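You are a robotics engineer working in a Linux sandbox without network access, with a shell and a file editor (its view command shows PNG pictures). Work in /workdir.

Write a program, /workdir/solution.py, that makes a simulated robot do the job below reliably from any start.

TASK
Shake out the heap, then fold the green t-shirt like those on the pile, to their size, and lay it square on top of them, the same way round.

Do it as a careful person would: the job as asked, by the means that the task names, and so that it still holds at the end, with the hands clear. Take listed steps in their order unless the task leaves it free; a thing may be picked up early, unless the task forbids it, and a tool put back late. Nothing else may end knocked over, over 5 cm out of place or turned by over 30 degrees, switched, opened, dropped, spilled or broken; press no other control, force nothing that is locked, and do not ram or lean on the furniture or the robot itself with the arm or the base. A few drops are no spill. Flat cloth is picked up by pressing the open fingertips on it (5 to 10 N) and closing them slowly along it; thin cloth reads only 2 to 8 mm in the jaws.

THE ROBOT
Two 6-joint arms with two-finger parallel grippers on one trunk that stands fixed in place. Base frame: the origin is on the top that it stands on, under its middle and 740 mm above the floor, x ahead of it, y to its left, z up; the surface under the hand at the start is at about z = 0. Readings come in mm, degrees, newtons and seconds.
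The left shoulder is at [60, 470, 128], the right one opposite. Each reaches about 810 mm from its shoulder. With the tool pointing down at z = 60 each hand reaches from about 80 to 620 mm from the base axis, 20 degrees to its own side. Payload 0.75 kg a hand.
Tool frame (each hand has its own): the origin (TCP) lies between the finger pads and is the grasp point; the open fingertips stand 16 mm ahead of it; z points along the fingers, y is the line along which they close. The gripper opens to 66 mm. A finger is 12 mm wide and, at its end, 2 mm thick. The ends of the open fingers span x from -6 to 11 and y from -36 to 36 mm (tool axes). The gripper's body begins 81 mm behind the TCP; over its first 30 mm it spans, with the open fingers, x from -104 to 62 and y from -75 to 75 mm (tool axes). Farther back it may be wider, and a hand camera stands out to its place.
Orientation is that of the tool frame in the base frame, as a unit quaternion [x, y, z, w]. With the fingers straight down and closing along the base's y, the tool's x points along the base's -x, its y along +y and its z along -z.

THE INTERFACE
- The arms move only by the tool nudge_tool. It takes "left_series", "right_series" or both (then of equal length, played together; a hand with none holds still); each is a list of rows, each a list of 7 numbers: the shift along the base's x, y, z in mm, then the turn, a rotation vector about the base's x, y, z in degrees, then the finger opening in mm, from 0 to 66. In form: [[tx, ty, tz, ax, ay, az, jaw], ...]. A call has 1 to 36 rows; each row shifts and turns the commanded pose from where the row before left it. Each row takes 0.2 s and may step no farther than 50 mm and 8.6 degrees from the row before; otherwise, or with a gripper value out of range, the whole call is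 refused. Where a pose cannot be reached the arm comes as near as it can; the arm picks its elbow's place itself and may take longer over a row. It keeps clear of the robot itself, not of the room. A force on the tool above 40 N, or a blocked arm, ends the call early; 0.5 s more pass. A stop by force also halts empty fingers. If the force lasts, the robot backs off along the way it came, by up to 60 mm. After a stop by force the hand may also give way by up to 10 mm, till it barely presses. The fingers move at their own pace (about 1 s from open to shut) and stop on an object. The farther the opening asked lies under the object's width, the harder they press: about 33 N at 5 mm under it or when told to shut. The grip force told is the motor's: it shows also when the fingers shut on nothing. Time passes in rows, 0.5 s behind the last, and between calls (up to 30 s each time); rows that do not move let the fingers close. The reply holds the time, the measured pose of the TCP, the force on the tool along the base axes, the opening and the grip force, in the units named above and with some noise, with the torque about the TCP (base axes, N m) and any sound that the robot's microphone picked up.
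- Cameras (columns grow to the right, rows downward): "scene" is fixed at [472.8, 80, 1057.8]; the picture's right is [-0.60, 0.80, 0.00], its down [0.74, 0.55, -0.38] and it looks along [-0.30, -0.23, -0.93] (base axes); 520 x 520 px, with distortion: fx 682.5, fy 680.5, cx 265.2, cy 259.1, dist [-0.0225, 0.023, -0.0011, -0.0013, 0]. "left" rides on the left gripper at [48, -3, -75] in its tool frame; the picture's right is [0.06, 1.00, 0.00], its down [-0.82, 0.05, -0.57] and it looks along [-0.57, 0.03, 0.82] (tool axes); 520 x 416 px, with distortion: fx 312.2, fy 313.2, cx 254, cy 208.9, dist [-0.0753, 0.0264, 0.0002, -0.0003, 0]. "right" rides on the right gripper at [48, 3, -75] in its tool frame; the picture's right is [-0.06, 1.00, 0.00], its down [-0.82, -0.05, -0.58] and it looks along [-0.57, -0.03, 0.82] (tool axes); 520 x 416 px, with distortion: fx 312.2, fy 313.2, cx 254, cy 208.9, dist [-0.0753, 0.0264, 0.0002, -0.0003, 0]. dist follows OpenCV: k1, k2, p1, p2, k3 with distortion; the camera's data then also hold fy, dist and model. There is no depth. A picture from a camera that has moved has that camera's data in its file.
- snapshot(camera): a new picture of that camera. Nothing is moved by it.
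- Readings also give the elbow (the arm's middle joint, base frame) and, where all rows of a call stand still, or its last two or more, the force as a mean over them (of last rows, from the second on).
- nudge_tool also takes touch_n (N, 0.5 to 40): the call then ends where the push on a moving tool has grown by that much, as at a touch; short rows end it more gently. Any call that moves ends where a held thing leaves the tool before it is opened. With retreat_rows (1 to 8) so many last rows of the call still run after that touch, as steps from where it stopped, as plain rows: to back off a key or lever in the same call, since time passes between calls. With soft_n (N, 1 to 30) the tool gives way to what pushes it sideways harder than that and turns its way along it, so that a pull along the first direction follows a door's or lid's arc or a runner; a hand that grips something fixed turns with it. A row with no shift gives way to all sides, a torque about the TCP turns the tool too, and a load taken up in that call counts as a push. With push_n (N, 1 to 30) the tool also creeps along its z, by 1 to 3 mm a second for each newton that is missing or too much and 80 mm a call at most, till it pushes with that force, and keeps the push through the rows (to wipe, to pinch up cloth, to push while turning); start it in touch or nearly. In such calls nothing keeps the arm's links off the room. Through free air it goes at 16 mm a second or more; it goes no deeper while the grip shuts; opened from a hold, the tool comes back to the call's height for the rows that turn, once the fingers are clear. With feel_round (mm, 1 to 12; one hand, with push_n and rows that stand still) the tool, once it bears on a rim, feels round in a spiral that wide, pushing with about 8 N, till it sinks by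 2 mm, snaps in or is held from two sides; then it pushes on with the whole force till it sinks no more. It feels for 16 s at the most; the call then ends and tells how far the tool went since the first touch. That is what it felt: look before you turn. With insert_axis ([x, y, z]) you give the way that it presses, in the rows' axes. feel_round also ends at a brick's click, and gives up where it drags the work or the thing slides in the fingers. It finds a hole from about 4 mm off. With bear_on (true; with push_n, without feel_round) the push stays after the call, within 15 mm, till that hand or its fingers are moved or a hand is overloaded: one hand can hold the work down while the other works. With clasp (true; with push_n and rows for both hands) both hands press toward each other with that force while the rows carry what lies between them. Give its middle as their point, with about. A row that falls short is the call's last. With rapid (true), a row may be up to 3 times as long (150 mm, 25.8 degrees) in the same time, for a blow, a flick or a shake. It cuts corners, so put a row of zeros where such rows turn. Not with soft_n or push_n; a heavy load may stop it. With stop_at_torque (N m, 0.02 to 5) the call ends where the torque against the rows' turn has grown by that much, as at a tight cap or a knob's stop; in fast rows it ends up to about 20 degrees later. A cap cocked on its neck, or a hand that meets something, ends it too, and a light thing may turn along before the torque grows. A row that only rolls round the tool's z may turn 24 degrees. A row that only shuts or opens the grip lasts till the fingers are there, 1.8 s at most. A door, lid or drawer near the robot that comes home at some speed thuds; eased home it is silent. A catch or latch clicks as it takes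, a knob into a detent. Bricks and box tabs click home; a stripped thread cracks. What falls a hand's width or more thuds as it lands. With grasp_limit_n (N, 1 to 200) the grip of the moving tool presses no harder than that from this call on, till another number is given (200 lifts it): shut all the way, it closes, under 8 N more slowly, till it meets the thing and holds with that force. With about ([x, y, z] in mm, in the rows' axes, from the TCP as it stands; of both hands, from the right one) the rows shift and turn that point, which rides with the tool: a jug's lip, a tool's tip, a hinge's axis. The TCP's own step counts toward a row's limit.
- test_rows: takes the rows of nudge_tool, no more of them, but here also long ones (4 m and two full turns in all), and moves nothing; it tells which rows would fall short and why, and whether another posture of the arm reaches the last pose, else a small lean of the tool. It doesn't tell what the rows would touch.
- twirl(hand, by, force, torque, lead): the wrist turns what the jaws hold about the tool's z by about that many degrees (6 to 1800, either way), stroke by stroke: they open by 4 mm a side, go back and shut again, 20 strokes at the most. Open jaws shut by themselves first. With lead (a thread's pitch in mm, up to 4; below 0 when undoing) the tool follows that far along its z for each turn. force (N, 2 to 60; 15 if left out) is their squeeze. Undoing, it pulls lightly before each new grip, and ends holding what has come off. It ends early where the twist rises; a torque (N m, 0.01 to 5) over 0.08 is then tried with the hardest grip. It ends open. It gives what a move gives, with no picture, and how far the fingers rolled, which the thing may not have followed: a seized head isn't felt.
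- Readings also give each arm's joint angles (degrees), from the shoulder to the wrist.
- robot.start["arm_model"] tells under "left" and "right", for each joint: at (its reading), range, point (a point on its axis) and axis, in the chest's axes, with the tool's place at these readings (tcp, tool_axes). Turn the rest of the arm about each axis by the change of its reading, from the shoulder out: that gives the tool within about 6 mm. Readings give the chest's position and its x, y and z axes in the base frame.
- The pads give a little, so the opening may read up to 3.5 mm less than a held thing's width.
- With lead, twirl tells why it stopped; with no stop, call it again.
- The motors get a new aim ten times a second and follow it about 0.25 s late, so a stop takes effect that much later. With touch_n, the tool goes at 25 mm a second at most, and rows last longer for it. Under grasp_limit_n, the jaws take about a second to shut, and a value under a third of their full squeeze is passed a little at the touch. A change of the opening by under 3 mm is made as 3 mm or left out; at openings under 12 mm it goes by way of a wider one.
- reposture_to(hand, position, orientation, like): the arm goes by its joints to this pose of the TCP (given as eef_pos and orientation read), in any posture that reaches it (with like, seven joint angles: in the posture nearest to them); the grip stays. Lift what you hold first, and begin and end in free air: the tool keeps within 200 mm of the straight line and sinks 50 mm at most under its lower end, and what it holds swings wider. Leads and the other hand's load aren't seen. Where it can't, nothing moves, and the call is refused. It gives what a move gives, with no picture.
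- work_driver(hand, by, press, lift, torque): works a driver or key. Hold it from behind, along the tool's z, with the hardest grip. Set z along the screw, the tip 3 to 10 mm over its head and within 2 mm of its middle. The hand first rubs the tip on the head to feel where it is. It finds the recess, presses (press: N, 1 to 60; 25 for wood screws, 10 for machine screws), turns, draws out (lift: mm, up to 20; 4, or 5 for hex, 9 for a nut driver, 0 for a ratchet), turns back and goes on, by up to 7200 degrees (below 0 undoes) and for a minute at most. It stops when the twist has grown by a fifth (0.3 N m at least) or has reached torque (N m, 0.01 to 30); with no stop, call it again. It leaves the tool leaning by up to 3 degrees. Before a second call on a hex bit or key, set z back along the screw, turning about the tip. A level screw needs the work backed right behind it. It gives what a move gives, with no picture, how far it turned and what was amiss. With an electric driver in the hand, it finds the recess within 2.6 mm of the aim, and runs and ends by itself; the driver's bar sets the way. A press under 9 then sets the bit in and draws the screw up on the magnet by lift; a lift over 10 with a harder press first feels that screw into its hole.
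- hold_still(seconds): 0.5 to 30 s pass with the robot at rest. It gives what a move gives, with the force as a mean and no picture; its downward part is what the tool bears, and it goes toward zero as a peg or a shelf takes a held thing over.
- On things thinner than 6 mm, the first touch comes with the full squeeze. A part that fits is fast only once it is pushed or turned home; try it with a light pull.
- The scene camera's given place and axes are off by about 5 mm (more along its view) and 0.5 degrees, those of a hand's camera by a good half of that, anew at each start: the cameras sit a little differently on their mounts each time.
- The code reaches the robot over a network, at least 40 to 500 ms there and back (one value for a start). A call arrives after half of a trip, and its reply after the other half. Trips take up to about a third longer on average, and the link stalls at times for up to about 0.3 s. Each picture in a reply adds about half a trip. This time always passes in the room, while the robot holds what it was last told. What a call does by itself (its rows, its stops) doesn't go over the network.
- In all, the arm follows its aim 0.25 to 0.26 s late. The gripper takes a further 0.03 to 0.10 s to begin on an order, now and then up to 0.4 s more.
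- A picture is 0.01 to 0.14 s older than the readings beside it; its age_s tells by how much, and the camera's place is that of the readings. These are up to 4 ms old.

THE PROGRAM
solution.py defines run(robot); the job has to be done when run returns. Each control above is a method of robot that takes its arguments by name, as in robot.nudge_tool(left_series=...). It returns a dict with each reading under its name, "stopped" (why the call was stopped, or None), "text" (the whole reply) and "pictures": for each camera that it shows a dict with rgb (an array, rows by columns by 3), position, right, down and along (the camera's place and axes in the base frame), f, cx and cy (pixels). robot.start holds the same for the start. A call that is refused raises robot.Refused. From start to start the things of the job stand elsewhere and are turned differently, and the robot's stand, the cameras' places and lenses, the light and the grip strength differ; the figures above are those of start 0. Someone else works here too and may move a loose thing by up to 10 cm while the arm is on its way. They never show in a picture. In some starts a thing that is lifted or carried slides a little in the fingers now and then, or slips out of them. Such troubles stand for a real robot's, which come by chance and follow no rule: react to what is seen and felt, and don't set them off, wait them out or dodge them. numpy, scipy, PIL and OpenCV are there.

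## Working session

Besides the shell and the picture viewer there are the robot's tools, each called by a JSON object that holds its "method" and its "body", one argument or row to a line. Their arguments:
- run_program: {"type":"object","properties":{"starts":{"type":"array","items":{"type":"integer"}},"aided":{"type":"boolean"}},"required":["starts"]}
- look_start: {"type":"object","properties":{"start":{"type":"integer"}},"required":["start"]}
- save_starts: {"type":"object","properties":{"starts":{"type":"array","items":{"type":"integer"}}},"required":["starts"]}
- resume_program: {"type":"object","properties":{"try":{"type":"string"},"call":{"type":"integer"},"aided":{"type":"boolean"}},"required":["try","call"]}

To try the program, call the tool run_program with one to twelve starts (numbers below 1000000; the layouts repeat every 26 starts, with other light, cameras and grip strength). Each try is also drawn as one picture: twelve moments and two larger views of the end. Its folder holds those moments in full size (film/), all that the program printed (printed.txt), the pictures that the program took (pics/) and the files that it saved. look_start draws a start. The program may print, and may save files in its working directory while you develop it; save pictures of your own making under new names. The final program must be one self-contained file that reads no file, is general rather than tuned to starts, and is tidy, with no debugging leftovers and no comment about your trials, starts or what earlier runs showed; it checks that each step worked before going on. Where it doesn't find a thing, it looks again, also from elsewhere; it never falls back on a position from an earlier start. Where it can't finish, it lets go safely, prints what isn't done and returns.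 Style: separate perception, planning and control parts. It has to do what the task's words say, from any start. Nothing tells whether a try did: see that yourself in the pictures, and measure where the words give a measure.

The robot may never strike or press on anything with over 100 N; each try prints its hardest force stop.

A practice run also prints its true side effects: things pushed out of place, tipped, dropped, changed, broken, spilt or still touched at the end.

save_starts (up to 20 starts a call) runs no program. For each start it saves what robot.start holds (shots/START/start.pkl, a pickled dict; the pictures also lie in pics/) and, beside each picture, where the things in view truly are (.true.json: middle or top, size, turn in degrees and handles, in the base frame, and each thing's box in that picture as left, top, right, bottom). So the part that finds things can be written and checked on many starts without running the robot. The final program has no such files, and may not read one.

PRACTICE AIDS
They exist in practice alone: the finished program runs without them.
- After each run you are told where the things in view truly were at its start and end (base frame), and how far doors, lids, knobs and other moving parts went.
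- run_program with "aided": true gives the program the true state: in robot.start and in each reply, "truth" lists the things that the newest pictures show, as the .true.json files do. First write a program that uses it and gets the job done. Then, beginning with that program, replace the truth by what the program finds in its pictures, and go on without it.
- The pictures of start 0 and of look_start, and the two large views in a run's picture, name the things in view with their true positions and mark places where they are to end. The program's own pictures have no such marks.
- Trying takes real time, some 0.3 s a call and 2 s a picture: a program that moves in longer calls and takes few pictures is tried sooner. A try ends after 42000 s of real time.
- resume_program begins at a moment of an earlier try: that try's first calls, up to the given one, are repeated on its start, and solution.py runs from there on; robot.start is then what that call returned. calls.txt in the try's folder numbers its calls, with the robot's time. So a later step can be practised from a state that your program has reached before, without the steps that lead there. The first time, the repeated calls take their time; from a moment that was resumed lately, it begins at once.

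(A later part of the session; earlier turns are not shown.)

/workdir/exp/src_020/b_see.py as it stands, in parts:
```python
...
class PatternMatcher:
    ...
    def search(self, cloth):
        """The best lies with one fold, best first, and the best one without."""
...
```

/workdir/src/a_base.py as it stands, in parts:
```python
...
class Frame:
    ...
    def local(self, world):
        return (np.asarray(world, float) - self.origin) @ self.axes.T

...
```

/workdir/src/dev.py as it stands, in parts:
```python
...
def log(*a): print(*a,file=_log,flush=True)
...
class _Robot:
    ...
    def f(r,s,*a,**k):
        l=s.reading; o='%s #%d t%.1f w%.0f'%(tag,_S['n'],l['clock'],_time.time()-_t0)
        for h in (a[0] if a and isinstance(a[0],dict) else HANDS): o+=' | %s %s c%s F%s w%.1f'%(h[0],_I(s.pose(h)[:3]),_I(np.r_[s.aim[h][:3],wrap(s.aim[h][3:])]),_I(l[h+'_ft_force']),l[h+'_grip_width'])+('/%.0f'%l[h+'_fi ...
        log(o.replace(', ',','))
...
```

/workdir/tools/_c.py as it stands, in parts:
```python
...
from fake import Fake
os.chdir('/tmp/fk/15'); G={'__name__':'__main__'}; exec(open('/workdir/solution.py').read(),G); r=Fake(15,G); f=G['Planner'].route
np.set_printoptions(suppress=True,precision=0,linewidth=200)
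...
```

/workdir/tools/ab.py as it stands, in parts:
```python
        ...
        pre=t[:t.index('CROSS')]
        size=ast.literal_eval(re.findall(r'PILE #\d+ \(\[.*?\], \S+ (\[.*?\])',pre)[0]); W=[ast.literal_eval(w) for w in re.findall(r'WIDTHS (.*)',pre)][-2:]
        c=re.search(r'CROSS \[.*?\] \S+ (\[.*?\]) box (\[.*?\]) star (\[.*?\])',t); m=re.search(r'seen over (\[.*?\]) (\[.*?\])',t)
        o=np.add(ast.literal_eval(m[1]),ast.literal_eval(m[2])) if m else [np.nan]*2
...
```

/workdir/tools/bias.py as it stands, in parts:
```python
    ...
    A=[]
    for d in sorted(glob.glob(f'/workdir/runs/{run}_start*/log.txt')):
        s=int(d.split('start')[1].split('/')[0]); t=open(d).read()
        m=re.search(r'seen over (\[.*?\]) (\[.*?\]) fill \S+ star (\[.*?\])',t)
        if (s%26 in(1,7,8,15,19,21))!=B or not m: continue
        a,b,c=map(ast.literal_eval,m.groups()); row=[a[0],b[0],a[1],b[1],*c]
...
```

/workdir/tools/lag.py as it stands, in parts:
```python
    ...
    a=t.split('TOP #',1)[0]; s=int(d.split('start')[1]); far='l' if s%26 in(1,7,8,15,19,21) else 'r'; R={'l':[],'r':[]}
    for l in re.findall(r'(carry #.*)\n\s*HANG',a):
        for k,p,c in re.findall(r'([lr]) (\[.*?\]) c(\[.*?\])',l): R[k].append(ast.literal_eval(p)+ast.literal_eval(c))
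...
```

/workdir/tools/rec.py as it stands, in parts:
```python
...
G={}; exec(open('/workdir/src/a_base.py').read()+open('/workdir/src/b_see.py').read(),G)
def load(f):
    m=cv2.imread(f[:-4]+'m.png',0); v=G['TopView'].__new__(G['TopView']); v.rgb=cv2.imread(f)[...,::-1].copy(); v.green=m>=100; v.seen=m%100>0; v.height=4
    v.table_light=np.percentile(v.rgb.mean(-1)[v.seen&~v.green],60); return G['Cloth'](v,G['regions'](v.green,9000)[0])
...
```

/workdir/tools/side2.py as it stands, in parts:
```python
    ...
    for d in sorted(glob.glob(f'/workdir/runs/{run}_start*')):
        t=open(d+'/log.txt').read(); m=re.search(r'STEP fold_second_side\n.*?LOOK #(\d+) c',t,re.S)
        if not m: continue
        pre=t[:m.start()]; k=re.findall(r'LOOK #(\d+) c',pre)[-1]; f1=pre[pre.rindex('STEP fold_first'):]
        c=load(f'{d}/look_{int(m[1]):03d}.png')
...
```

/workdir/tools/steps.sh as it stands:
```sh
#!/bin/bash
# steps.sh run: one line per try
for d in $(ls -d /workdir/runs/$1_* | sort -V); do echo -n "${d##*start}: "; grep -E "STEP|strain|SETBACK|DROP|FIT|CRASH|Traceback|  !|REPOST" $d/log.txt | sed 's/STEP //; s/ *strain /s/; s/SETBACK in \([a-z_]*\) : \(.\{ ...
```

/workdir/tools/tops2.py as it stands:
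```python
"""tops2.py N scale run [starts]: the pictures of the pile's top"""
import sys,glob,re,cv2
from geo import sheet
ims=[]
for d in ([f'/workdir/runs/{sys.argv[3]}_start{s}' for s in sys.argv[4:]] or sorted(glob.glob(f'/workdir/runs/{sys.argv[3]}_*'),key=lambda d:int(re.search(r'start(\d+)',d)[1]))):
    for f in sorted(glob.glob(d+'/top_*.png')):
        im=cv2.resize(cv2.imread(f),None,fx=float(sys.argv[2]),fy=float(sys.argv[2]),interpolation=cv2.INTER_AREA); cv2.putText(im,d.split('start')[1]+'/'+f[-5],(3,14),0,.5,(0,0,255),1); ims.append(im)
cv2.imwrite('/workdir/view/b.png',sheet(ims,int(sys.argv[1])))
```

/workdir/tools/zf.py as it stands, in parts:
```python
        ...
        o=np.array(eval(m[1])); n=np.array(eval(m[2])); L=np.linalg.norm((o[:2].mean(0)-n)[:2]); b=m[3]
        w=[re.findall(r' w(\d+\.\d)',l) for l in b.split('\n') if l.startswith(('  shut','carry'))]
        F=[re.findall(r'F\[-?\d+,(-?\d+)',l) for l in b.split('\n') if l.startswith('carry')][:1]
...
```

{"method": "run_program", "body": {
  "starts": [138318,118063,142466,139823,143769,189382,193949,140338,192193,168299,145213,151107]
}}

```text
start 138318: the program ran to its end; ended at 1111 s after 495 calls; force stops 0; side effects: none; picture: runs/036_start138318/film.png
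truly, at the start (base frame, mm): green t-shirt middle [128.0, -160.0, 32.0], its own corners (two of the hem, then the upper outer ends) [[206.0, -174.0, 1.0], [133.0, -165.0, 1.0], [102.0, -53.0, 1.0], [164.0, -247.0, 1.0]], the middle of its top edge [51.0, -119.0, 5.0], 21% lying open; folded green t-shirt middle [363.0, 242.0, 39.0], turned 82.0 degrees; folded green t-shirt middle [353.0, 241.0, 18.0], turned 80.0 degrees; pile board middle [357.0, 238.0, 4.0], turned 81.0 degrees
truly, at the end (base frame, mm): green t-shirt middle [374.0, 234.0, 66.0], its own corners (two of the hem, then the upper outer ends) [[288.0, 212.0, 54.0], [299.0, 279.0, 69.0], [308.0, 238.0, 57.0], [329.0, 240.0, 82.0]], the middle of its top edge [258.0, 237.0, 51.0], 29% lying open; folded green t-shirt middle [353.0, 240.0, 18.0], turned 80.0 degrees; pile board middle [357.0, 238.0, 4.0], turned 81.0 degrees
Starting over: the cloth slipped out of the fingers
Starting over: the shirt does not lie neatly on the pile

start 118063: the program ran to its end; ended at 1544 s after 738 calls; force stops 0; side effects: none; picture: runs/036_start118063/film.png
truly, at the start (base frame, mm): green t-shirt middle [210.0, -136.0, 32.0], its own corners (two of the hem, then the upper outer ends) [[289.0, -142.0, 1.0], [216.0, -141.0, 1.0], [174.0, -32.0, 1.0], [254.0, -220.0, 1.0]], the middle of its top edge [129.0, -103.0, 5.0], 21% lying open; folded green t-shirt middle [278.0, 294.0, 39.0], turned 81.0 degrees; folded green t-shirt middle [268.0, 296.0, 18.0], turned 78.0 degrees; pile board middle [272.0, 291.0, 4.0], turned 80.0 degrees
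truly, at the end (base frame, mm): green t-shirt middle [291.0, -206.0, 16.0], its own corners (two of the hem, then the upper outer ends) [[264.0, -193.0, 19.0], [222.0, -404.0, 29.0], [327.0, -143.0, 26.0], [230.0, -16.0, 1.0]], the middle of its top edge [329.0, -92.0, 5.0], 42% lying open; folded green t-shirt middle [278.0, 295.0, 39.0], turned 81.0 degrees; folded green t-shirt middle [268.0, 296.0, 18.0], turned 78.0 degrees; pile board middle [272.0, 291.0, 4.0], turned 80.0 degrees
Starting over: the shirt does not lie neatly on the pile
Starting over: the shirt does not lie neatly on the pile
Starting over: the shirt does not lie neatly on the pile
Not done: dev time limit

start 142466: the program ran to its end; ended at 431 s after 210 calls; force stops 0; side effects: none; picture: runs/036_start142466/film.png
truly, at the start (base frame, mm): green t-shirt middle [187.0, -74.0, 32.0], its own corners (two of the hem, then the upper outer ends) [[266.0, -73.0, 1.0], [193.0, -78.0, 1.0], [142.0, 27.0, 1.0], [238.0, -153.0, 1.0]], the middle of its top edge [104.0, -48.0, 5.0], 21% lying open; folded green t-shirt middle [347.0, 259.0, 39.0], turned 83.0 degrees; folded green t-shirt middle [337.0, 263.0, 18.0], turned 80.0 degrees; pile board middle [341.0, 255.0, 4.0], turned 82.0 degrees
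truly, at the end (base frame, mm): green t-shirt middle [354.0, 256.0, 66.0], its own corners (two of the hem, then the upper outer ends) [[278.0, 218.0, 58.0], [276.0, 309.0, 61.0], [300.0, 257.0, 56.0], [299.0, 275.0, 83.0]], the middle of its top edge [243.0, 258.0, 51.0], 28% lying open; folded green t-shirt middle [337.0, 263.0, 18.0], turned 80.0 degrees; pile board middle [341.0, 255.0, 4.0], turned 82.0 degrees
Starting over: the cloth slipped out of the fingers

start 139823: the program ran to its end; ended at 1399 s after 622 calls; force stops 0; side effects: none; picture: runs/036_start139823/film.png
truly, at the start (base frame, mm): green t-shirt middle [171.0, 190.0, 32.0], its own corners (two of the hem, then the upper outer ends) [[93.0, 178.0, 1.0], [164.0, 193.0, 1.0], [230.0, 97.0, 1.0], [109.0, 262.0, 1.0]], the middle of its top edge [257.0, 176.0, 5.0], 20% lying open; folded green t-shirt middle [53.0, -236.0, 39.0], turned -81.0 degrees
truly, at the end (base frame, mm): green t-shirt middle [260.0, 218.0, 22.0], its own corners (two of the hem, then the upper outer ends) [[252.0, 143.0, 2.0], [195.0, 108.0, 2.0], [361.0, 195.0, 13.0], [244.0, 195.0, 1.0]], the middle of its top edge [352.0, 303.0, 2.0], 32% lying open; folded green t-shirt middle [50.0, -237.0, 39.0], turned -81.0 degrees; folded green t-shirt middle [62.0, -227.0, 18.0], turned -83.0 degrees; pile board middle [57.0, -231.0, 4.0], turned -83.0 degrees
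Starting over: the shirt does not lie neatly on the pile
Starting over: a side did not fold straight
Starting over: a side did not fold straight
Starting over: the shirt does not lie neatly on the pile
Not done: dev time limit

start 143769: the program ran to its end; ended at 535 s after 243 calls; force stops 0; side effects: none; picture: runs/036_start143769/film.png
truly, at the start (base frame, mm): green t-shirt middle [270.0, 158.0, 32.0], its own corners (two of the hem, then the upper outer ends) [[203.0, 116.0, 1.0], [263.0, 158.0, 1.0], [362.0, 96.0, 1.0], [185.0, 198.0, 1.0]], the middle of its top edge [354.0, 180.0, 5.0], 21% lying open; folded green t-shirt middle [167.0, -267.0, 39.0], turned -94.0 degrees; folded green t-shirt middle [177.0, -269.0, 18.0], turned -97.0 degrees; pile board middle [173.0, -263.0, 4.0], turned -95.0 degrees; advent wreath leaflet middle [448.0, -786.0, 93.0], turned -84.0 degrees
truly, at the end (base frame, mm): green t-shirt middle [147.0, -262.0, 66.0], its own corners (two of the hem, then the upper outer ends) [[216.0, -237.0, 53.0], [210.0, -308.0, 56.0], [195.0, -272.0, 66.0], [202.0, -295.0, 71.0]], the middle of its top edge [264.0, -272.0, 51.0], 30% lying open; folded green t-shirt middle [167.0, -267.0, 39.0], turned -94.0 degrees; folded green t-shirt middle [177.0, -269.0, 18.0], turned -97.0 degrees; pile board middle [173.0, -263.0, 4.0], turned -95.0 degrees; advent wreath leaflet middle [448.0, -786.0, 93.0], turned -84.0 degrees
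Starting over: the cloth slipped out of the fingers

start 189382: the program ran to its end; ended at 583 s after 269 calls; force stops 0; side effects: none; picture: runs/036_start189382/film.png
truly, at the start (base frame, mm): green t-shirt middle [128.0, -160.0, 32.0], its own corners (two of the hem, then the upper outer ends) [[206.0, -174.0, 1.0], [133.0, -165.0, 1.0], [102.0, -53.0, 1.0], [164.0, -247.0, 1.0]], the middle of its top edge [51.0, -119.0, 5.0], 21% lying open; folded green t-shirt middle [363.0, 242.0, 39.0], turned 82.0 degrees; folded green t-shirt middle [353.0, 241.0, 18.0], turned 80.0 degrees; pile board middle [357.0, 238.0, 4.0], turned 81.0 degrees
truly, at the end (base frame, mm): green t-shirt middle [379.0, 247.0, 68.0], its own corners (two of the hem, then the upper outer ends) [[305.0, 223.0, 56.0], [315.0, 312.0, 67.0], [341.0, 226.0, 63.0], [309.0, 263.0, 73.0]], the middle of its top edge [275.0, 239.0, 51.0], 27% lying open; folded green t-shirt middle [363.0, 242.0, 39.0], turned 82.0 degrees; folded green t-shirt middle [353.0, 241.0, 18.0], turned 80.0 degrees; pile board middle [357.0, 238.0, 4.0], turned 81.0 degrees
Starting over: the shirt does not lie neatly on the pile

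start 193949: the program ran to its end; ended at 266 s after 143 calls; force stops 0; side effects: none; picture: runs/036_start193949/film.png
truly, at the start (base frame, mm): green t-shirt middle [270.0, 158.0, 32.0], its own corners (two of the hem, then the upper outer ends) [[203.0, 116.0, 1.0], [263.0, 158.0, 1.0], [362.0, 96.0, 1.0], [185.0, 198.0, 1.0]], the middle of its top edge [354.0, 180.0, 5.0], 21% lying open; folded green t-shirt middle [167.0, -267.0, 39.0], turned -94.0 degrees; folded green t-shirt middle [177.0, -269.0, 18.0], turned -97.0 degrees; pile board middle [173.0, -263.0, 4.0], turned -95.0 degrees; advent wreath leaflet middle [448.0, -786.0, 93.0], turned -84.0 degrees
truly, at the end (base frame, mm): green t-shirt middle [145.0, -256.0, 66.0], its own corners (two of the hem, then the upper outer ends) [[241.0, -213.0, 56.0], [208.0, -311.0, 58.0], [207.0, -248.0, 66.0], [192.0, -288.0, 72.0]], the middle of its top edge [256.0, -243.0, 53.0], 28% lying open; folded green t-shirt middle [167.0, -267.0, 39.0], turned -94.0 degrees; folded green t-shirt middle [177.0, -269.0, 18.0], turned -97.0 degrees; pile board middle [173.0, -263.0, 4.0], turned -95.0 degrees; advent wreath leaflet middle [448.0, -786.0, 93.0], turned -84.0 degrees

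start 140338: the program ran to its end; ended at 1209 s after 594 calls; force stops 0; side effects: none; picture: runs/036_start140338/film.png
truly, at the start (base frame, mm): green t-shirt middle [183.0, -42.0, 32.0], its own corners (two of the hem, then the upper outer ends) [[262.0, -52.0, 1.0], [189.0, -47.0, 1.0], [152.0, 63.0, 1.0], [224.0, -128.0, 1.0]], the middle of its top edge [105.0, -5.0, 5.0], 21% lying open; folded green t-shirt middle [322.0, 291.0, 39.0], turned 105.0 degrees; folded green t-shirt middle [312.0, 280.0, 18.0], turned 102.0 degrees; pile board middle [318.0, 285.0, 4.0], turned 103.0 degrees
truly, at the end (base frame, mm): green t-shirt middle [338.0, 308.0, 63.0], its own corners (two of the hem, then the upper outer ends) [[282.0, 225.0, 54.0], [250.0, 363.0, 60.0], [271.0, 288.0, 56.0], [287.0, 302.0, 72.0]], the middle of its top edge [237.0, 253.0, 51.0], 32% lying open; folded green t-shirt middle [326.0, 301.0, 39.0], turned 106.0 degrees; folded green t-shirt middle [316.0, 291.0, 18.0], turned 103.0 degrees; pile board middle [320.0, 297.0, 4.0], turned 103.0 degrees
Starting over: the shirt does not lie neatly on the pile
Starting over: the cloth slipped out of the fingers

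start 192193: the program ran to its end; ended at 1028 s after 447 calls; force stops 0; side effects: none; picture: runs/036_start192193/film.png
truly, at the start (base frame, mm): green t-shirt middle [160.0, 97.0, 32.0], its own corners (two of the hem, then the upper outer ends) [[81.0, 105.0, 1.0], [154.0, 101.0, 1.0], [193.0, -8.0, 1.0], [118.0, 181.0, 1.0]], the middle of its top edge [239.0, 61.0, 5.0], 21% lying open; advent wreath leaflet middle [307.0, -836.0, 93.0], turned -88.0 degrees; folded green t-shirt middle [80.0, -240.0, 39.0], turned -100.0 degrees; folded green t-shirt middle [90.0, -241.0, 18.0], turned -103.0 degrees; pile board middle [86.0, -236.0, 4.0], turned -101.0 degrees
truly, at the end (base frame, mm): green t-shirt middle [64.0, -233.0, 66.0], its own corners (two of the hem, then the upper outer ends) [[139.0, -205.0, 60.0], [126.0, -293.0, 55.0], [121.0, -240.0, 54.0], [132.0, -250.0, 76.0]], the middle of its top edge [168.0, -246.0, 51.0], 29% lying open; folded green t-shirt middle [80.0, -240.0, 39.0], turned -100.0 degrees; folded green t-shirt middle [90.0, -241.0, 18.0], turned -103.0 degrees; pile board middle [86.0, -236.0, 4.0], turned -101.0 degrees; advent wreath leaflet middle [307.0, -836.0, 93.0], turned -88.0 degrees
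Starting over: the cloth slipped out of the fingers
Starting over: the fingers caught a layer too many
Starting over: the shirt does not lie neatly on the pile

start 168299: the program ran to its end; ended at 996 s after 501 calls; force stops 1, the hardest at 46 N; side effects: tee is still touched; picture: runs/036_start168299/film.png
truly, at the start (base frame, mm): green t-shirt middle [160.0, 97.0, 32.0], its own corners (two of the hem, then the upper outer ends) [[81.0, 105.0, 1.0], [154.0, 101.0, 1.0], [193.0, -8.0, 1.0], [118.0, 181.0, 1.0]], the middle of its top edge [239.0, 61.0, 5.0], 21% lying open; folded green t-shirt middle [80.0, -240.0, 39.0], turned -100.0 degrees; folded green t-shirt middle [90.0, -241.0, 18.0], turned -103.0 degrees; pile board middle [86.0, -236.0, 4.0], turned -101.0 degrees
truly, at the end (base frame, mm): green t-shirt middle [58.0, -246.0, 64.0], its own corners (two of the hem, then the upper outer ends) [[147.0, -213.0, 56.0], [97.0, -300.0, 54.0], [102.0, -268.0, 60.0], [133.0, -250.0, 66.0]], the middle of its top edge [165.0, -278.0, 56.0], 30% lying open; folded green t-shirt middle [80.0, -238.0, 39.0], turned -100.0 degrees; folded green t-shirt middle [90.0, -240.0, 18.0], turned -103.0 degrees; pile board middle [86.0, -236.0, 4.0], turned -101.0 degrees
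Starting over: the shirt does not lie neatly on the pile
Starting over: a side did not fold straight

start 145213: the program ran to its end; ended at 722 s after 359 calls; force stops 0; side effects: none; picture: runs/036_start145213/film.png
truly, at the start (base frame, mm): green t-shirt middle [308.0, -178.0, 32.0], its own corners (two of the hem, then the upper outer ends) [[387.0, -178.0, 1.0], [315.0, -182.0, 1.0], [265.0, -77.0, 1.0], [358.0, -258.0, 1.0]], the middle of its top edge [226.0, -151.0, 5.0], 21% lying open; folded green t-shirt middle [341.0, 308.0, 39.0], turned 98.0 degrees; folded green t-shirt middle [329.0, 297.0, 18.0], turned 96.0 degrees; pile board middle [336.0, 303.0, 4.0], turned 97.0 degrees
truly, at the end (base frame, mm): green t-shirt middle [342.0, 310.0, 65.0], its own corners (two of the hem, then the upper outer ends) [[279.0, 252.0, 53.0], [263.0, 342.0, 54.0], [313.0, 278.0, 66.0], [290.0, 331.0, 74.0]], the middle of its top edge [230.0, 276.0, 51.0], 29% lying open; folded green t-shirt middle [329.0, 294.0, 18.0], turned 94.0 degrees; pile board middle [335.0, 299.0, 4.0], turned 96.0 degrees
Starting over: the shirt does not lie neatly on the pile

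start 151107: the program ran to its end; ended at 579 s after 275 calls; force stops 0; side effects: none; picture: runs/036_start151107/film.png
truly, at the start (base frame, mm): green t-shirt middle [171.0, 190.0, 32.0], its own corners (two of the hem, then the upper outer ends) [[93.0, 178.0, 1.0], [164.0, 193.0, 1.0], [230.0, 97.0, 1.0], [109.0, 262.0, 1.0]], the middle of its top edge [257.0, 176.0, 5.0], 20% lying open; advent wreath leaflet middle [301.0, -812.0, 93.0], turned -87.0 degrees; folded green t-shirt middle [53.0, -236.0, 39.0], turned -81.0 degrees
truly, at the end (base frame, mm): green t-shirt middle [24.0, -244.0, 62.0], its own corners (two of the hem, then the upper outer ends) [[61.0, -157.0, 75.0], [92.0, -276.0, 55.0], [94.0, -221.0, 51.0], [101.0, -234.0, 55.0]], the middle of its top edge [152.0, -239.0, 52.0], 31% lying open; folded green t-shirt middle [43.0, -231.0, 39.0], turned -80.0 degrees; pile board middle [57.0, -231.0, 4.0], turned -83.0 degrees; folded green t-shirt middle [54.0, -221.0, 18.0], turned -82.0 degrees; advent wreath leaflet middle [301.0, -812.0, 93.0], turned -87.0 degrees
Starting over: the shirt does not lie neatly on the pile
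```

```bash
cd /workdir/tools; sed -i 's/cut -c1-600/cut -c1-900/; s/| uniq | tr/| sed "s,^h_corners,C,;s,^h_sleeves,S,;s,^drag,D,;s,^check_pile,,;s,^recover,,;s,take_off_pile,OFF," | awk "!(\/^s-?[0-9]\/ \&\& \\$0==p){print} {p=\\$0}" | tr/' steps.sh; ./steps.sh 036 | sed 's/  */ /g' | grep .; python tops2.py 9 .42 036
```

```text
118063: S F1 s-3 s4 F2 stack FIT [1, 5] 15 True True DROP forced reject !check_pile(the shirt does not lie neatl) OFF D D C C S F1 s-4 s-3 F2 stack FIT [3, 3] 17 True False !check_pile(the shirt does not lie neatl) OFF D D D D C C C D D C C C S !pinch(the fingers did not get the ) S S F1 s-0 s23 F2 stack FIT [-1, -2] 15 True False !check_pile(the shirt does not lie neatl) OFF D D 
138318: VARIANT _DROP=('stack','right') S F1 s1 s10 F2 stack DROP ('right',) !carry(the cloth slipped out of the) D D S S S S C S S F1 s13 s18 F2 stack FIT [-2, -8] 14 True False !check_pile(the shirt does not lie neatl) OFF D C C S F1 s-3 s46 s2 F2 stack FIT [1, 5] 13 True True 
139823: VARIANT _DROP=('F2','left') S F1 s4 s7 F2 stack FIT [-9, 5] 9 True False !check_pile(the shirt does not lie neatl) OFF !play(stopped in row 4 (right hand) OFF D D S S C short3 short19 C short10 S S F1 s-1 s3 F2 !folded_so_far(a side did not fold straight) C short14 C C D D D D C S F1 s2 s29 s27 s20 F2 !folded_so_far(a side did not fold straight) C C C D C F1 s5 s6 F2 stack FIT [2, 1] 12 True False !check_pile(the shirt does not lie neatl) OFF short26 D 
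140338: VARIANT _DROP=('stack','right') S F1 s-4 s6 F2 stack push_pile push_pile FIT [-4, -6] 13 True False !check_pile(the shirt does not lie neatl) OFF D D C C C S S F1 s-1 s58 s41 s4 F2 stack DROP ('right',) !carry(the cloth slipped out of the) D D D D C C C C C S F1 s11 s13 F2 stack FIT [0, -1] 16 True True push_pile 
142466: VARIANT _DROP=('F1','left') S F1 s3 DROP ('left',) !carry(the cloth slipped out of the) D D D C C S F1 s-6 s4 F2 stack FIT [0, 1] 8 True True 
143769: VARIANT _DROP=('stack','right') S F1 s3 s6 F2 stack DROP ('right',) !carry(the cloth slipped out of the) D C C S F1 s14 s16 F2 stack FIT [-1, 1] 12 True True 
145213: S S F1 s-9 s-0 F2 stack push_pile FIT [-3, 1] 15 True False DROP forced reject !check_pile(the shirt does not lie neatl) OFF D D S C C S S F1 s-18 s-5 F2 stack FIT [3, 3] 13 True True push_pile 
151107: S F1 s-5 s8 F2 stack FIT [-7, 5] 12 True True DROP forced reject !check_pile(the shirt does not lie neatl) OFF D D D C S F1 s2 s16 F2 stack FIT [-6, 1] 11 True True 
168299: VARIANT _DROP=('h_sleeves','right') S DROP ('right',) !carry(the cloth slipped out of the) C S F1 s1 s3 F2 stack FIT [-9, 4] 11 True False !check_pile(the shirt does not lie neatl) OFF D D C S !play(stopped in row 14 (right han) S !play(stopped in row 1 (left hand)) D D D D C S F1 s1 s4 F2 !folded_so_far(a side did not fold straight) D S F1 s7 s60 s4 F2 stack FIT [-6, -4] 10 True True 
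189382: S F1 s-2 s3 F2 stack FIT [1, 4] 13 True True DROP forced reject !check_pile(the shirt does not lie neatl) OFF D D S F1 s0 s2 F2 stack FIT [0, 2] 11 True True 
192193: VARIANT _DROP=('stack','right') S F1 s-2 s4 F2 stack DROP ('right',) !carry(the cloth slipped out of the) D C C C S F1 s8 s51 s50 !trial_pull(the fingers caught a layer t) F1 s-0 s17 F2 stack FIT [4, 4] 14 True False !check_pile(the shirt does not lie neatl) OFF D C C S S F1 s19 s27 F2 stack FIT [-3, 3] 12 True True 
193949: VARIANT _DROP=('F2','left') S S F1 s3 s57 s56 s11 F2 stack FIT [-2, 5] 12 True True 
```

View /workdir/view/b.png

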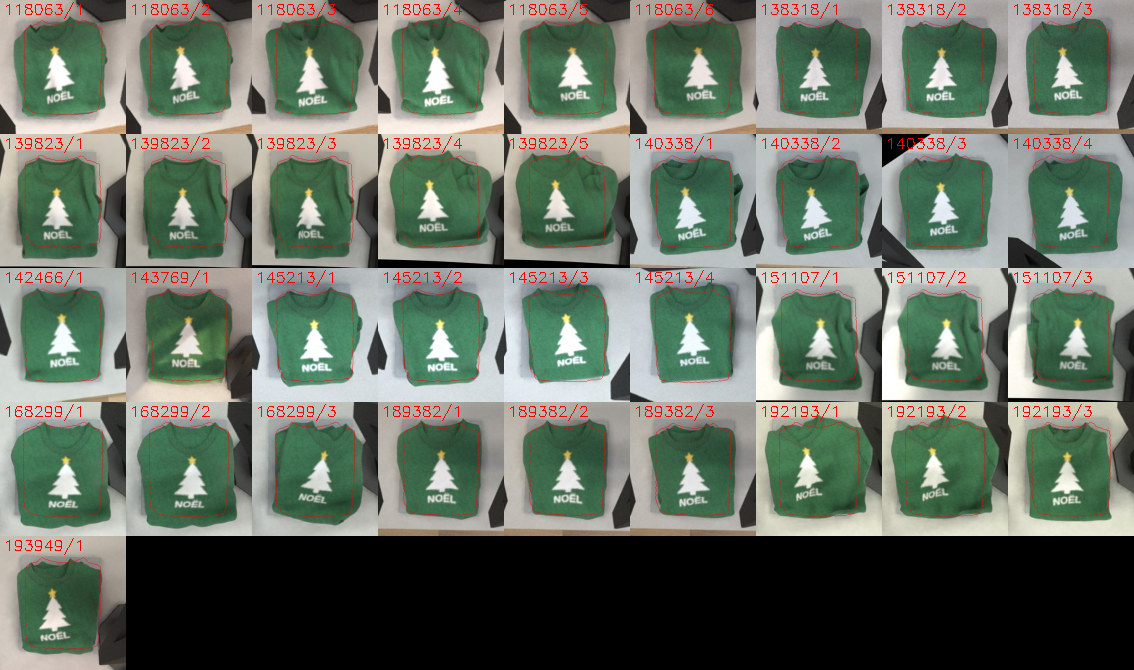

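```bash
cd /workdir/tools && cat > pk.py <<'E'
"""pk.py runs: every packet: strip, pinches, how it lies"""
import sys,glob,re,ast,numpy as np
ev=ast.literal_eval
def packets(run):
    for d in sorted(glob.glob(f'/workdir/runs/{run}_start*/log.txt')):
        s=int(d.split('start')[1].split('/')[0]); t=open(d).read()
        for k,m in enumerate(re.finditer(r'seen over (\[.*?\]) (\[.*?\]) fill \S+ star (\[.*?\])\n\s*FIT \[.*?\] (\d+) (\w+) (\w+)',t)):
            pre=t[:m.start()]; W=[ev(w) for w in re.findall(r'WIDTHS (.*)',pre[pre.rindex('STEP fold_second'):])]; c=re.findall(r'CROSS \[.*?\] \S+ (\[.*?\]) box (\[.*?\]) star (\[.*?\])',pre)[-1]
            size=ev(re.findall(r'PILE #\d+ \(\[.*?\], \S+ (\[.*?\])',pre[:pre.rindex('STEP fold_first')])[-1]); size2=ev(re.findall(r'PILE #\d+ \(\[.*?\], \S+ (\[.*?\])',pre)[-1])
            a,b,st=map(ev,m.groups()[:3]); tail=pre[pre.rindex('CROSS'):]; sh=re.findall(r' w(\d+\.\d)',re.findall(r'carry #.*',tail)[-1])
            yield dict(s=s,k=k,B=s%26 in(1,7,8,15,19,21),size=size,size2=size2,W1=W[0],W=W[-1],pinch=ev(c[0]),box=ev(c[1]),sl=ev(c[2])[1],over=[a[0],b[0],a[1],b[1]],star=st,poke=int(m[4]),ok=m[6]=='True',w=sh,pre=pre,tail=tail,d=d[:-8],n=pre.count('seen over')+1)
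if __name__=='__main__':
    P=[p for r in sys.argv[1:] for p in packets(r)]
    for p in sorted(P,key=lambda p:p['B']): print(f"{p['s']}/{p['n']}",'AB'[p['B']],p['s']%26,*[str(p[k]).replace(' ','').replace("'",'') for k in('size','size2','W','pinch','sl','w','over','star','poke')],'ok' if p['ok'] else 'NO')
E
python pk.py 036; grep -n -B3 -A4 "stopped in row" ../runs/036_start168299/log.txt | cut -c1-230; tail -8 ../runs/036_start168299/log.txt | cut -c1-200
```

```text
118063/1 A 23 [227,186] [226,187] [194,182,182,184,188] [53,-49] -5 [6.0,5.7] [6,4,23,10] [41,20] 15 ok
118063/3 A 23 [226,187] [225,185] [174,185,179,183,185] [55,-45] -8 [4.4,2.6] [10,4,24,17] [38,14] 17 NO
118063/5 A 23 [225,185] [225,187] [198,194,194,190,190] [62,-67] 1 [6.2,4.7] [4,8,18,23] [41,-11] 15 NO
138318/1 A 24 [222,182] [222,182] [186,182,182,190,206] [59,-49] -9 [5.9,5.2] [1,8,11,31] [36,9] 14 NO
138318/3 A 24 [222,182] [222,182] [187,183,177,177,183] [43,-57] 5 [6.3,6.3] [7,4,15,-3] [39,21] 13 ok
140338/1 A 16 [217,181] [220,182] [185,179,171,169,167] [58,-42] -12 [6.5,6.8] [-1,15,11,26] [24,19] 13 NO
140338/3 A 16 [221,182] [217,181] [178,182,182,190,196] [57,-50] -12 [7.2,6.8] [5,6,18,20] [35,11] 16 ok
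142466/1 A 12 [219,182] [222,182] [188,178,172,170,170] [46,-54] 0 [6.6,6.4] [1,1,9,6] [41,3] 8 ok
145213/1 A 3 [221,182] [220,183] [182,168,156,156,160] [48,-52] 5 [6.8,5.4] [3,10,22,19] [27,2] 15 NO
145213/3 A 3 [220,183] [221,182] [182,174,160,154,162] [47,-53] 3 [6.5,6.8] [12,2,14,7] [41,2] 13 ok
189382/1 A 24 [220,181] [220,180] [180,172,168,168,172] [48,-52] -4 [6.3,5.7] [9,7,14,5] [36,0] 13 ok
189382/3 A 24 [220,180] [220,181] [174,170,164,172,184] [49,-51] -2 [6.9,6.3] [-2,5,15,10] [29,9] 11 ok
139823/1 B 21 [221,183] [219,183] [184,180,176,172,172] [53,-47] -8 [6.3,6.3] [-8,26,17,0] [22,16] 9 NO
139823/4 B 21 [219,183] [220,183] [180,201,205,197,205] [50,-55] -25 [6.9,3.3] [9,0,30,29] [41,28] 12 NO
143769/1 B 15 [217,181] [218,181] [168,168,172,178,198] [50,-50] -6 [6.7,6.6] [0,8,12,11] [37,1] 12 ok
151107/1 B 21 [220,181] [219,181] [191,181,177,175,179] [46,-54] 0 [5.5,5.8] [-8,21,21,10] [30,-3] 12 ok
151107/3 B 21 [219,181] [220,181] [172,172,172,176,190] [49,-51] -1 [4.8,5.3] [0,20,13,10] [31,-16] 11 ok
168299/1 B 1 [225,189] [226,191] [175,189,197,201,209] [66,-63] -10 [5.3,6.8] [-2,27,27,17] [22,-6] 11 NO
168299/3 B 1 [226,191] [226,190] [88,184,182,184,196] [57,-45] -10 [6.2,5.5] [0,18,7,17] [34,-22] 10 ok
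192193/1 B 1 [224,189] [225,191] [173,186,198,202,208] [57,-55] -18 [6.2,4.3] [15,4,33,23] [44,31] 14 NO
192193/3 B 1 [225,191] [224,189] [194,190,182,176,188] [56,-50] -6 [5.9,5.9] [-2,11,12,-1] [30,9] 12 ok
193949/1 B 15 [218,181] [219,181] [184,174,170,170,180] [56,-44] -10 [6.3,6.8] [-5,10,18,0] [24,26] 12 ok
218-settle #235 t476.1 w3511 | l [166,375,6] c[166,381,9,-45,0,-33] F[2,-4,-2] w37.8 | r [457,0,0] c[459,-3,9,113,0,33] F[2,2,2] w38.1
219-press #237 t478.0 w3531 | l [166,375,4] c[166,381,9,-45,0,-33] F[3,-4,10] w37.8 | r [458,1,-2] c[459,-3,9,113,0,33] F[-9,-9,7] w37.4
220-  shut #238 t483.6 w3599 | l [164,376,5] c[166,381,9,-45,0,-33] F[2,-4,9] w3.5/12 | r [462,2,-2] c[459,-3,9,113,0,33] F[-2,-5,8] w1.8/33
221:     ! stopped in row 14 (right hand): the held thing left the tool; the commanded pose is now the measured one
222:SETBACK in play : stopped in row 14 (right hand): the held thing left the tool; the commanded pose is now the measured one
223-STEP recover
224-  plan cost 35.4 cpu 0.9 ('l', [260, 100, -60, 0, 11], [260, 410, -60, -12, 11])
225-carry #242 t493.3 w3719 | l [263,-122,490] c[260,-117,500,-60,-60,66] F[-3,6,-4] w3.3
226-shake #243 t496.2 w3752 | l [258,-127,488] c[260,-117,500,-60,-60,66] F[-4,9,-9] w3.3 | r [329,-440,226] c[330,-440,220,6,0,0] F[5,0,2] w66.0
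--
236-  offset #253 [284, -8] [-23, 16] exp [-23, 18] agree 0.89 
237-settle #255 t519.6 w3861 | l [255,406,10] c[264,402,10,-74,0,11] F[-3,2,0] w38.1 | r [306,-29,12] c[308,-24,10,83,0,11] F[-2,-4,1] w38.1
238-press #258 t522.6 w3889 | l [261,403,3] c[264,402,10,-74,0,11] F[-2,2,13] w38.3 | r [307,-26,-1] c[308,-24,10,83,0,11] F[-2,-7,8] w37.8
239:     ! stopped in row 1 (left hand): the force on the tool passed its limit at 46 N (the readings are from after the stop); the commanded pose is now the measured one
240:SETBACK in play : stopped in row 1 (left hand): the force on the tool passed its limit at 46 N (the readings are from after the stop); the commanded pose is now the measured one
241-STEP recover
242-LOOK #267 centre [252, 160] area 54756 print 4576 star [326, 200] diag 451
243-STEP drag_by_corner
244-  plan cost 33.6 cpu 0.9 ('l', [304, -6, -38, 0, 11], [260, 410, -53, -12, 11])
carry #494 t981.7 w7215 | l [43,-183,84] c[35,-186,97,80,12,-46] F[0,-4,3] w6.2 | r [21,-297,83] c[18,-298,83,125,48,39] F[0,1,2] w5.5
carry #495 t983.0 w7241 | l [22,-177,73] c[15,-182,85,65,12,-45] F[-1,6,2] w6.2 | r [4,-292,70] c[-1,-295,70,125,48,39] F[2,0,3] w5.5
let_go #497 t985.7 w7288 | l [4,-160,125] c[1,-165,158,65,24,-45] F[0,-1,-3] w18.0 | r [-10,-308,139] c[-10,-306,143,125,60,39] F[-2,0,-4] w17.4
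STEP check_pile
TOP #499 pile None
     seen over [0, 7] [18, 17] fill 0.87 star [34, -22]
     FIT [-6, -4] 10 True True print 4688.0
END #501 pile None
```

```bash
cd /workdir/runs/036_start168299 && python - <<'E'
import cv2,glob,numpy as np
im=cv2.imread('film.png'); print(im.shape); H=im.shape[0]
a=cv2.imread(sorted(glob.glob('pics/*scene.png'))[-1]); b=cv2.imread(sorted(glob.glob('film/*'))[-1])
cv2.imwrite('/workdir/view/a.png',np.hstack([cv2.resize(x,(int(x.shape[1]*420/x.shape[0]),420),interpolation=cv2.INTER_AREA) for x in(a,b)]))
E
```

```text
(1000, 1280, 3)
```

View /workdir/view/a.png

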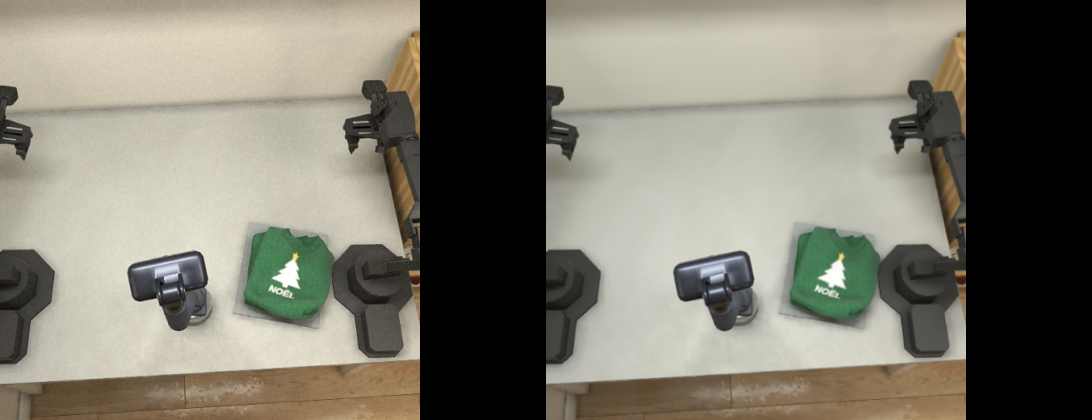

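```bash
cd /workdir/tools && ls ../runs/036_start142466/pics | head -5; cat > tri2.py <<'E'
"""tri2.py runs: overhang of each packet's side by hand and scene camera"""
import sys,glob,re,ast,json,cv2,numpy as np
from rec import G
from pk import packets
def cam(f):
    j=json.load(open(f[:-4]+'.json')); j['rgb']=cv2.imread(f)[...,::-1].copy(); return G['Camera'](j,'scene' not in f)
def pics(d): return sorted((int(re.search(r'(\d+)_',f.split('/')[-1])[1]),f) for f in glob.glob(d+'/pics/*.png'))
def top(c,z,near):
    v=G['TopView'](c,z); return min((G['Cloth'](v,g) for g in G['regions'](v.green,12000)),key=lambda t:G['norm'](t.centre-near),default=None)
def views(p):
    P=pics(p['d']); n=int(re.findall(r'TOP #(\d+)',p['pre'])[-1]); m=re.findall(r'PILE #(\d+) \((\[.*?\]), (\S+),',p['pre'])[-1]; k=int(m[0])
    H=[f for i,f in P if i==n][0]; b=cam(H); bare=min([cam(f) for i,f in P if k-8<=i<=k and f[-8:]==H[-8:]],key=lambda c:G['norm'](c.position-b.position))
    S0=[f for i,f in P if i>k and 'scene' in f][0]; S1=[f for i,f in P if i>n and 'scene' in f][0]
    t=open(p['d']+'/log.txt').read()[len(p['pre']):]; pushed='push_pile' in re.split('LOOK|END',t)[0]
    return bare,b,cam(S0),None if pushed else cam(S1),np.array(ast.literal_eval(m[1])),float(m[2])
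if __name__=='__main__':
  A=[]
  for p in [p for r in sys.argv[1:] for p in packets(r)]:
    h0,h1,s0,s1,c,a=views(p)
    if s1 is None: continue
    F=G['Frame'](c,a); ext=lambda t:np.r_[F.local(t.outline).max(0),-F.local(t.outline).min(0)][[0,2,1,3]]
    T=[top(s0,40,c),top(s1,40,c),top(s1,65,c)]
    if None in T or max(len(t.hidden) for t in T)>250 or G['norm'](T[0].centre-c)>80: continue
    e=ext(T[0]); s40,s65=ext(T[1])-e,ext(T[2])-e; eh=ext(top(h0,40,c)); h40,h65=ext(top(h1,40,c))-eh,ext(top(h1,65,c))-eh
    o=[]
    for i in range(4):
        dh,ds=h40[i]-h65[i],s40[i]-s65[i]
        if abs(dh-ds)>6: u=(s65[i]-h65[i])/(dh-ds); o.append('%.0f>%.0f@%.0f'%(h65[i],h65[i]+u*dh,65-25*u)); A.append([i,h65[i],h65[i]+u*dh,65-25*u])
        else: o.append('%.0f>?'%h65[i])
    print(f"{p['s']}/{p['n']}",'AB'[p['B']],*o,'size',np.round([e[0]+e[1],e[2]+e[3]]),p['size2'])
  A=np.array(A)
  for i in range(4): print(i,(A[:,0]==i).sum(),np.median(A[A[:,0]==i],0).round(0))
E
python tri2.py 035 036
```

```text
000_left.json
000_left.png
000_right.json
000_right.png
000_scene.jsonTraceback (most recent call last):
  File "/workdir/tools/tri2.py", line 19, in <module>
    h0,h1,s0,s1,c,a=views(p)
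                    ~~~~~^^^
  File "/workdir/tools/tri2.py", line 12, in views
    H=[f for i,f in P if i==n][0]; b=cam(H); bare=min([cam(f) for i,f in P if k-8<=i<=k and f[-8:]==H[-8:]],key=lambda c:G['norm'](c.position-b.position))
      ~~~~~~~~~~~~~~~~~~~~~~~~^^^
IndexError: list index out of range
```

```bash
cd /workdir; ls; ls src tools runs | head -150; wc -l src/*.py
```

```text
exp
pics
runs
shots
solution.py
src
start0
tools
view
runs:
004_start25
005_start17
005_start25
005_start7
006_start1
006_start17
006_start18
006_start25
006_start4
006_start6
007_start17
007_start4
007_start6
007_start7
008_start17
008_start21
008_start25
008_start4
008_start6
008_start7
009_start17
009_start21
009_start25
009_start4
009_start6
009_start7
010_start10
010_start11
010_start12
010_start13
010_start14
010_start16
010_start20
010_start24
010_start25
010_start4
010_start5
010_start6
011_start10
011_start12
011_start14
011_start16
011_start18
011_start20
011_start22
011_start24
011_start25
011_start3
011_start4
011_start6
013_start1
013_start10
013_start12
013_start14
013_start16
013_start18
013_start3
013_start4
013_start5
013_start6
013_start7
013_start9
014_start10
014_start12
014_start14
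014_start16
014_start18
014_start20
014_start22
014_start3
014_start4
014_start5
014_start6
014_start9
015_start0
015_start1
015_start10
015_start14
015_start15
015_start2
015_start20
015_start24
015_start3
015_start4
015_start6
015_start7
016_start12
016_start14
016_start15
016_start17
016_start2
016_start20
016_start23
016_start24
016_start4
016_start5
016_start7
016_start9
017_start12
017_start14
017_start15
017_start17
017_start2
017_start22
017_start23
017_start24
017_start4
017_start5
017_start7
017_start9
018_start11
018_start13
018_start14
018_start20
019_start11
019_start12
019_start15
019_start17
019_start2
019_start20
019_start22
019_start23
019_start4
019_start5
019_start7
019_start9
020_start1
020_start12
020_start15
020_start17
020_start2
020_start20
020_start22
020_start23
020_start24
020_start5
020_start7
020_start9
021_start0
021_start1
021_start10
021_start13
021_start16
021_start19
021_start22
021_start25
021_start3
021_start41
021_start6
  105 src/a_base.py
  374 src/b_see.py
  347 src/c_plan.py
  187 src/c_ways.py
  203 src/d_move.py
  138 src/dev.py
  518 src/e_task.py
 1872 total
```

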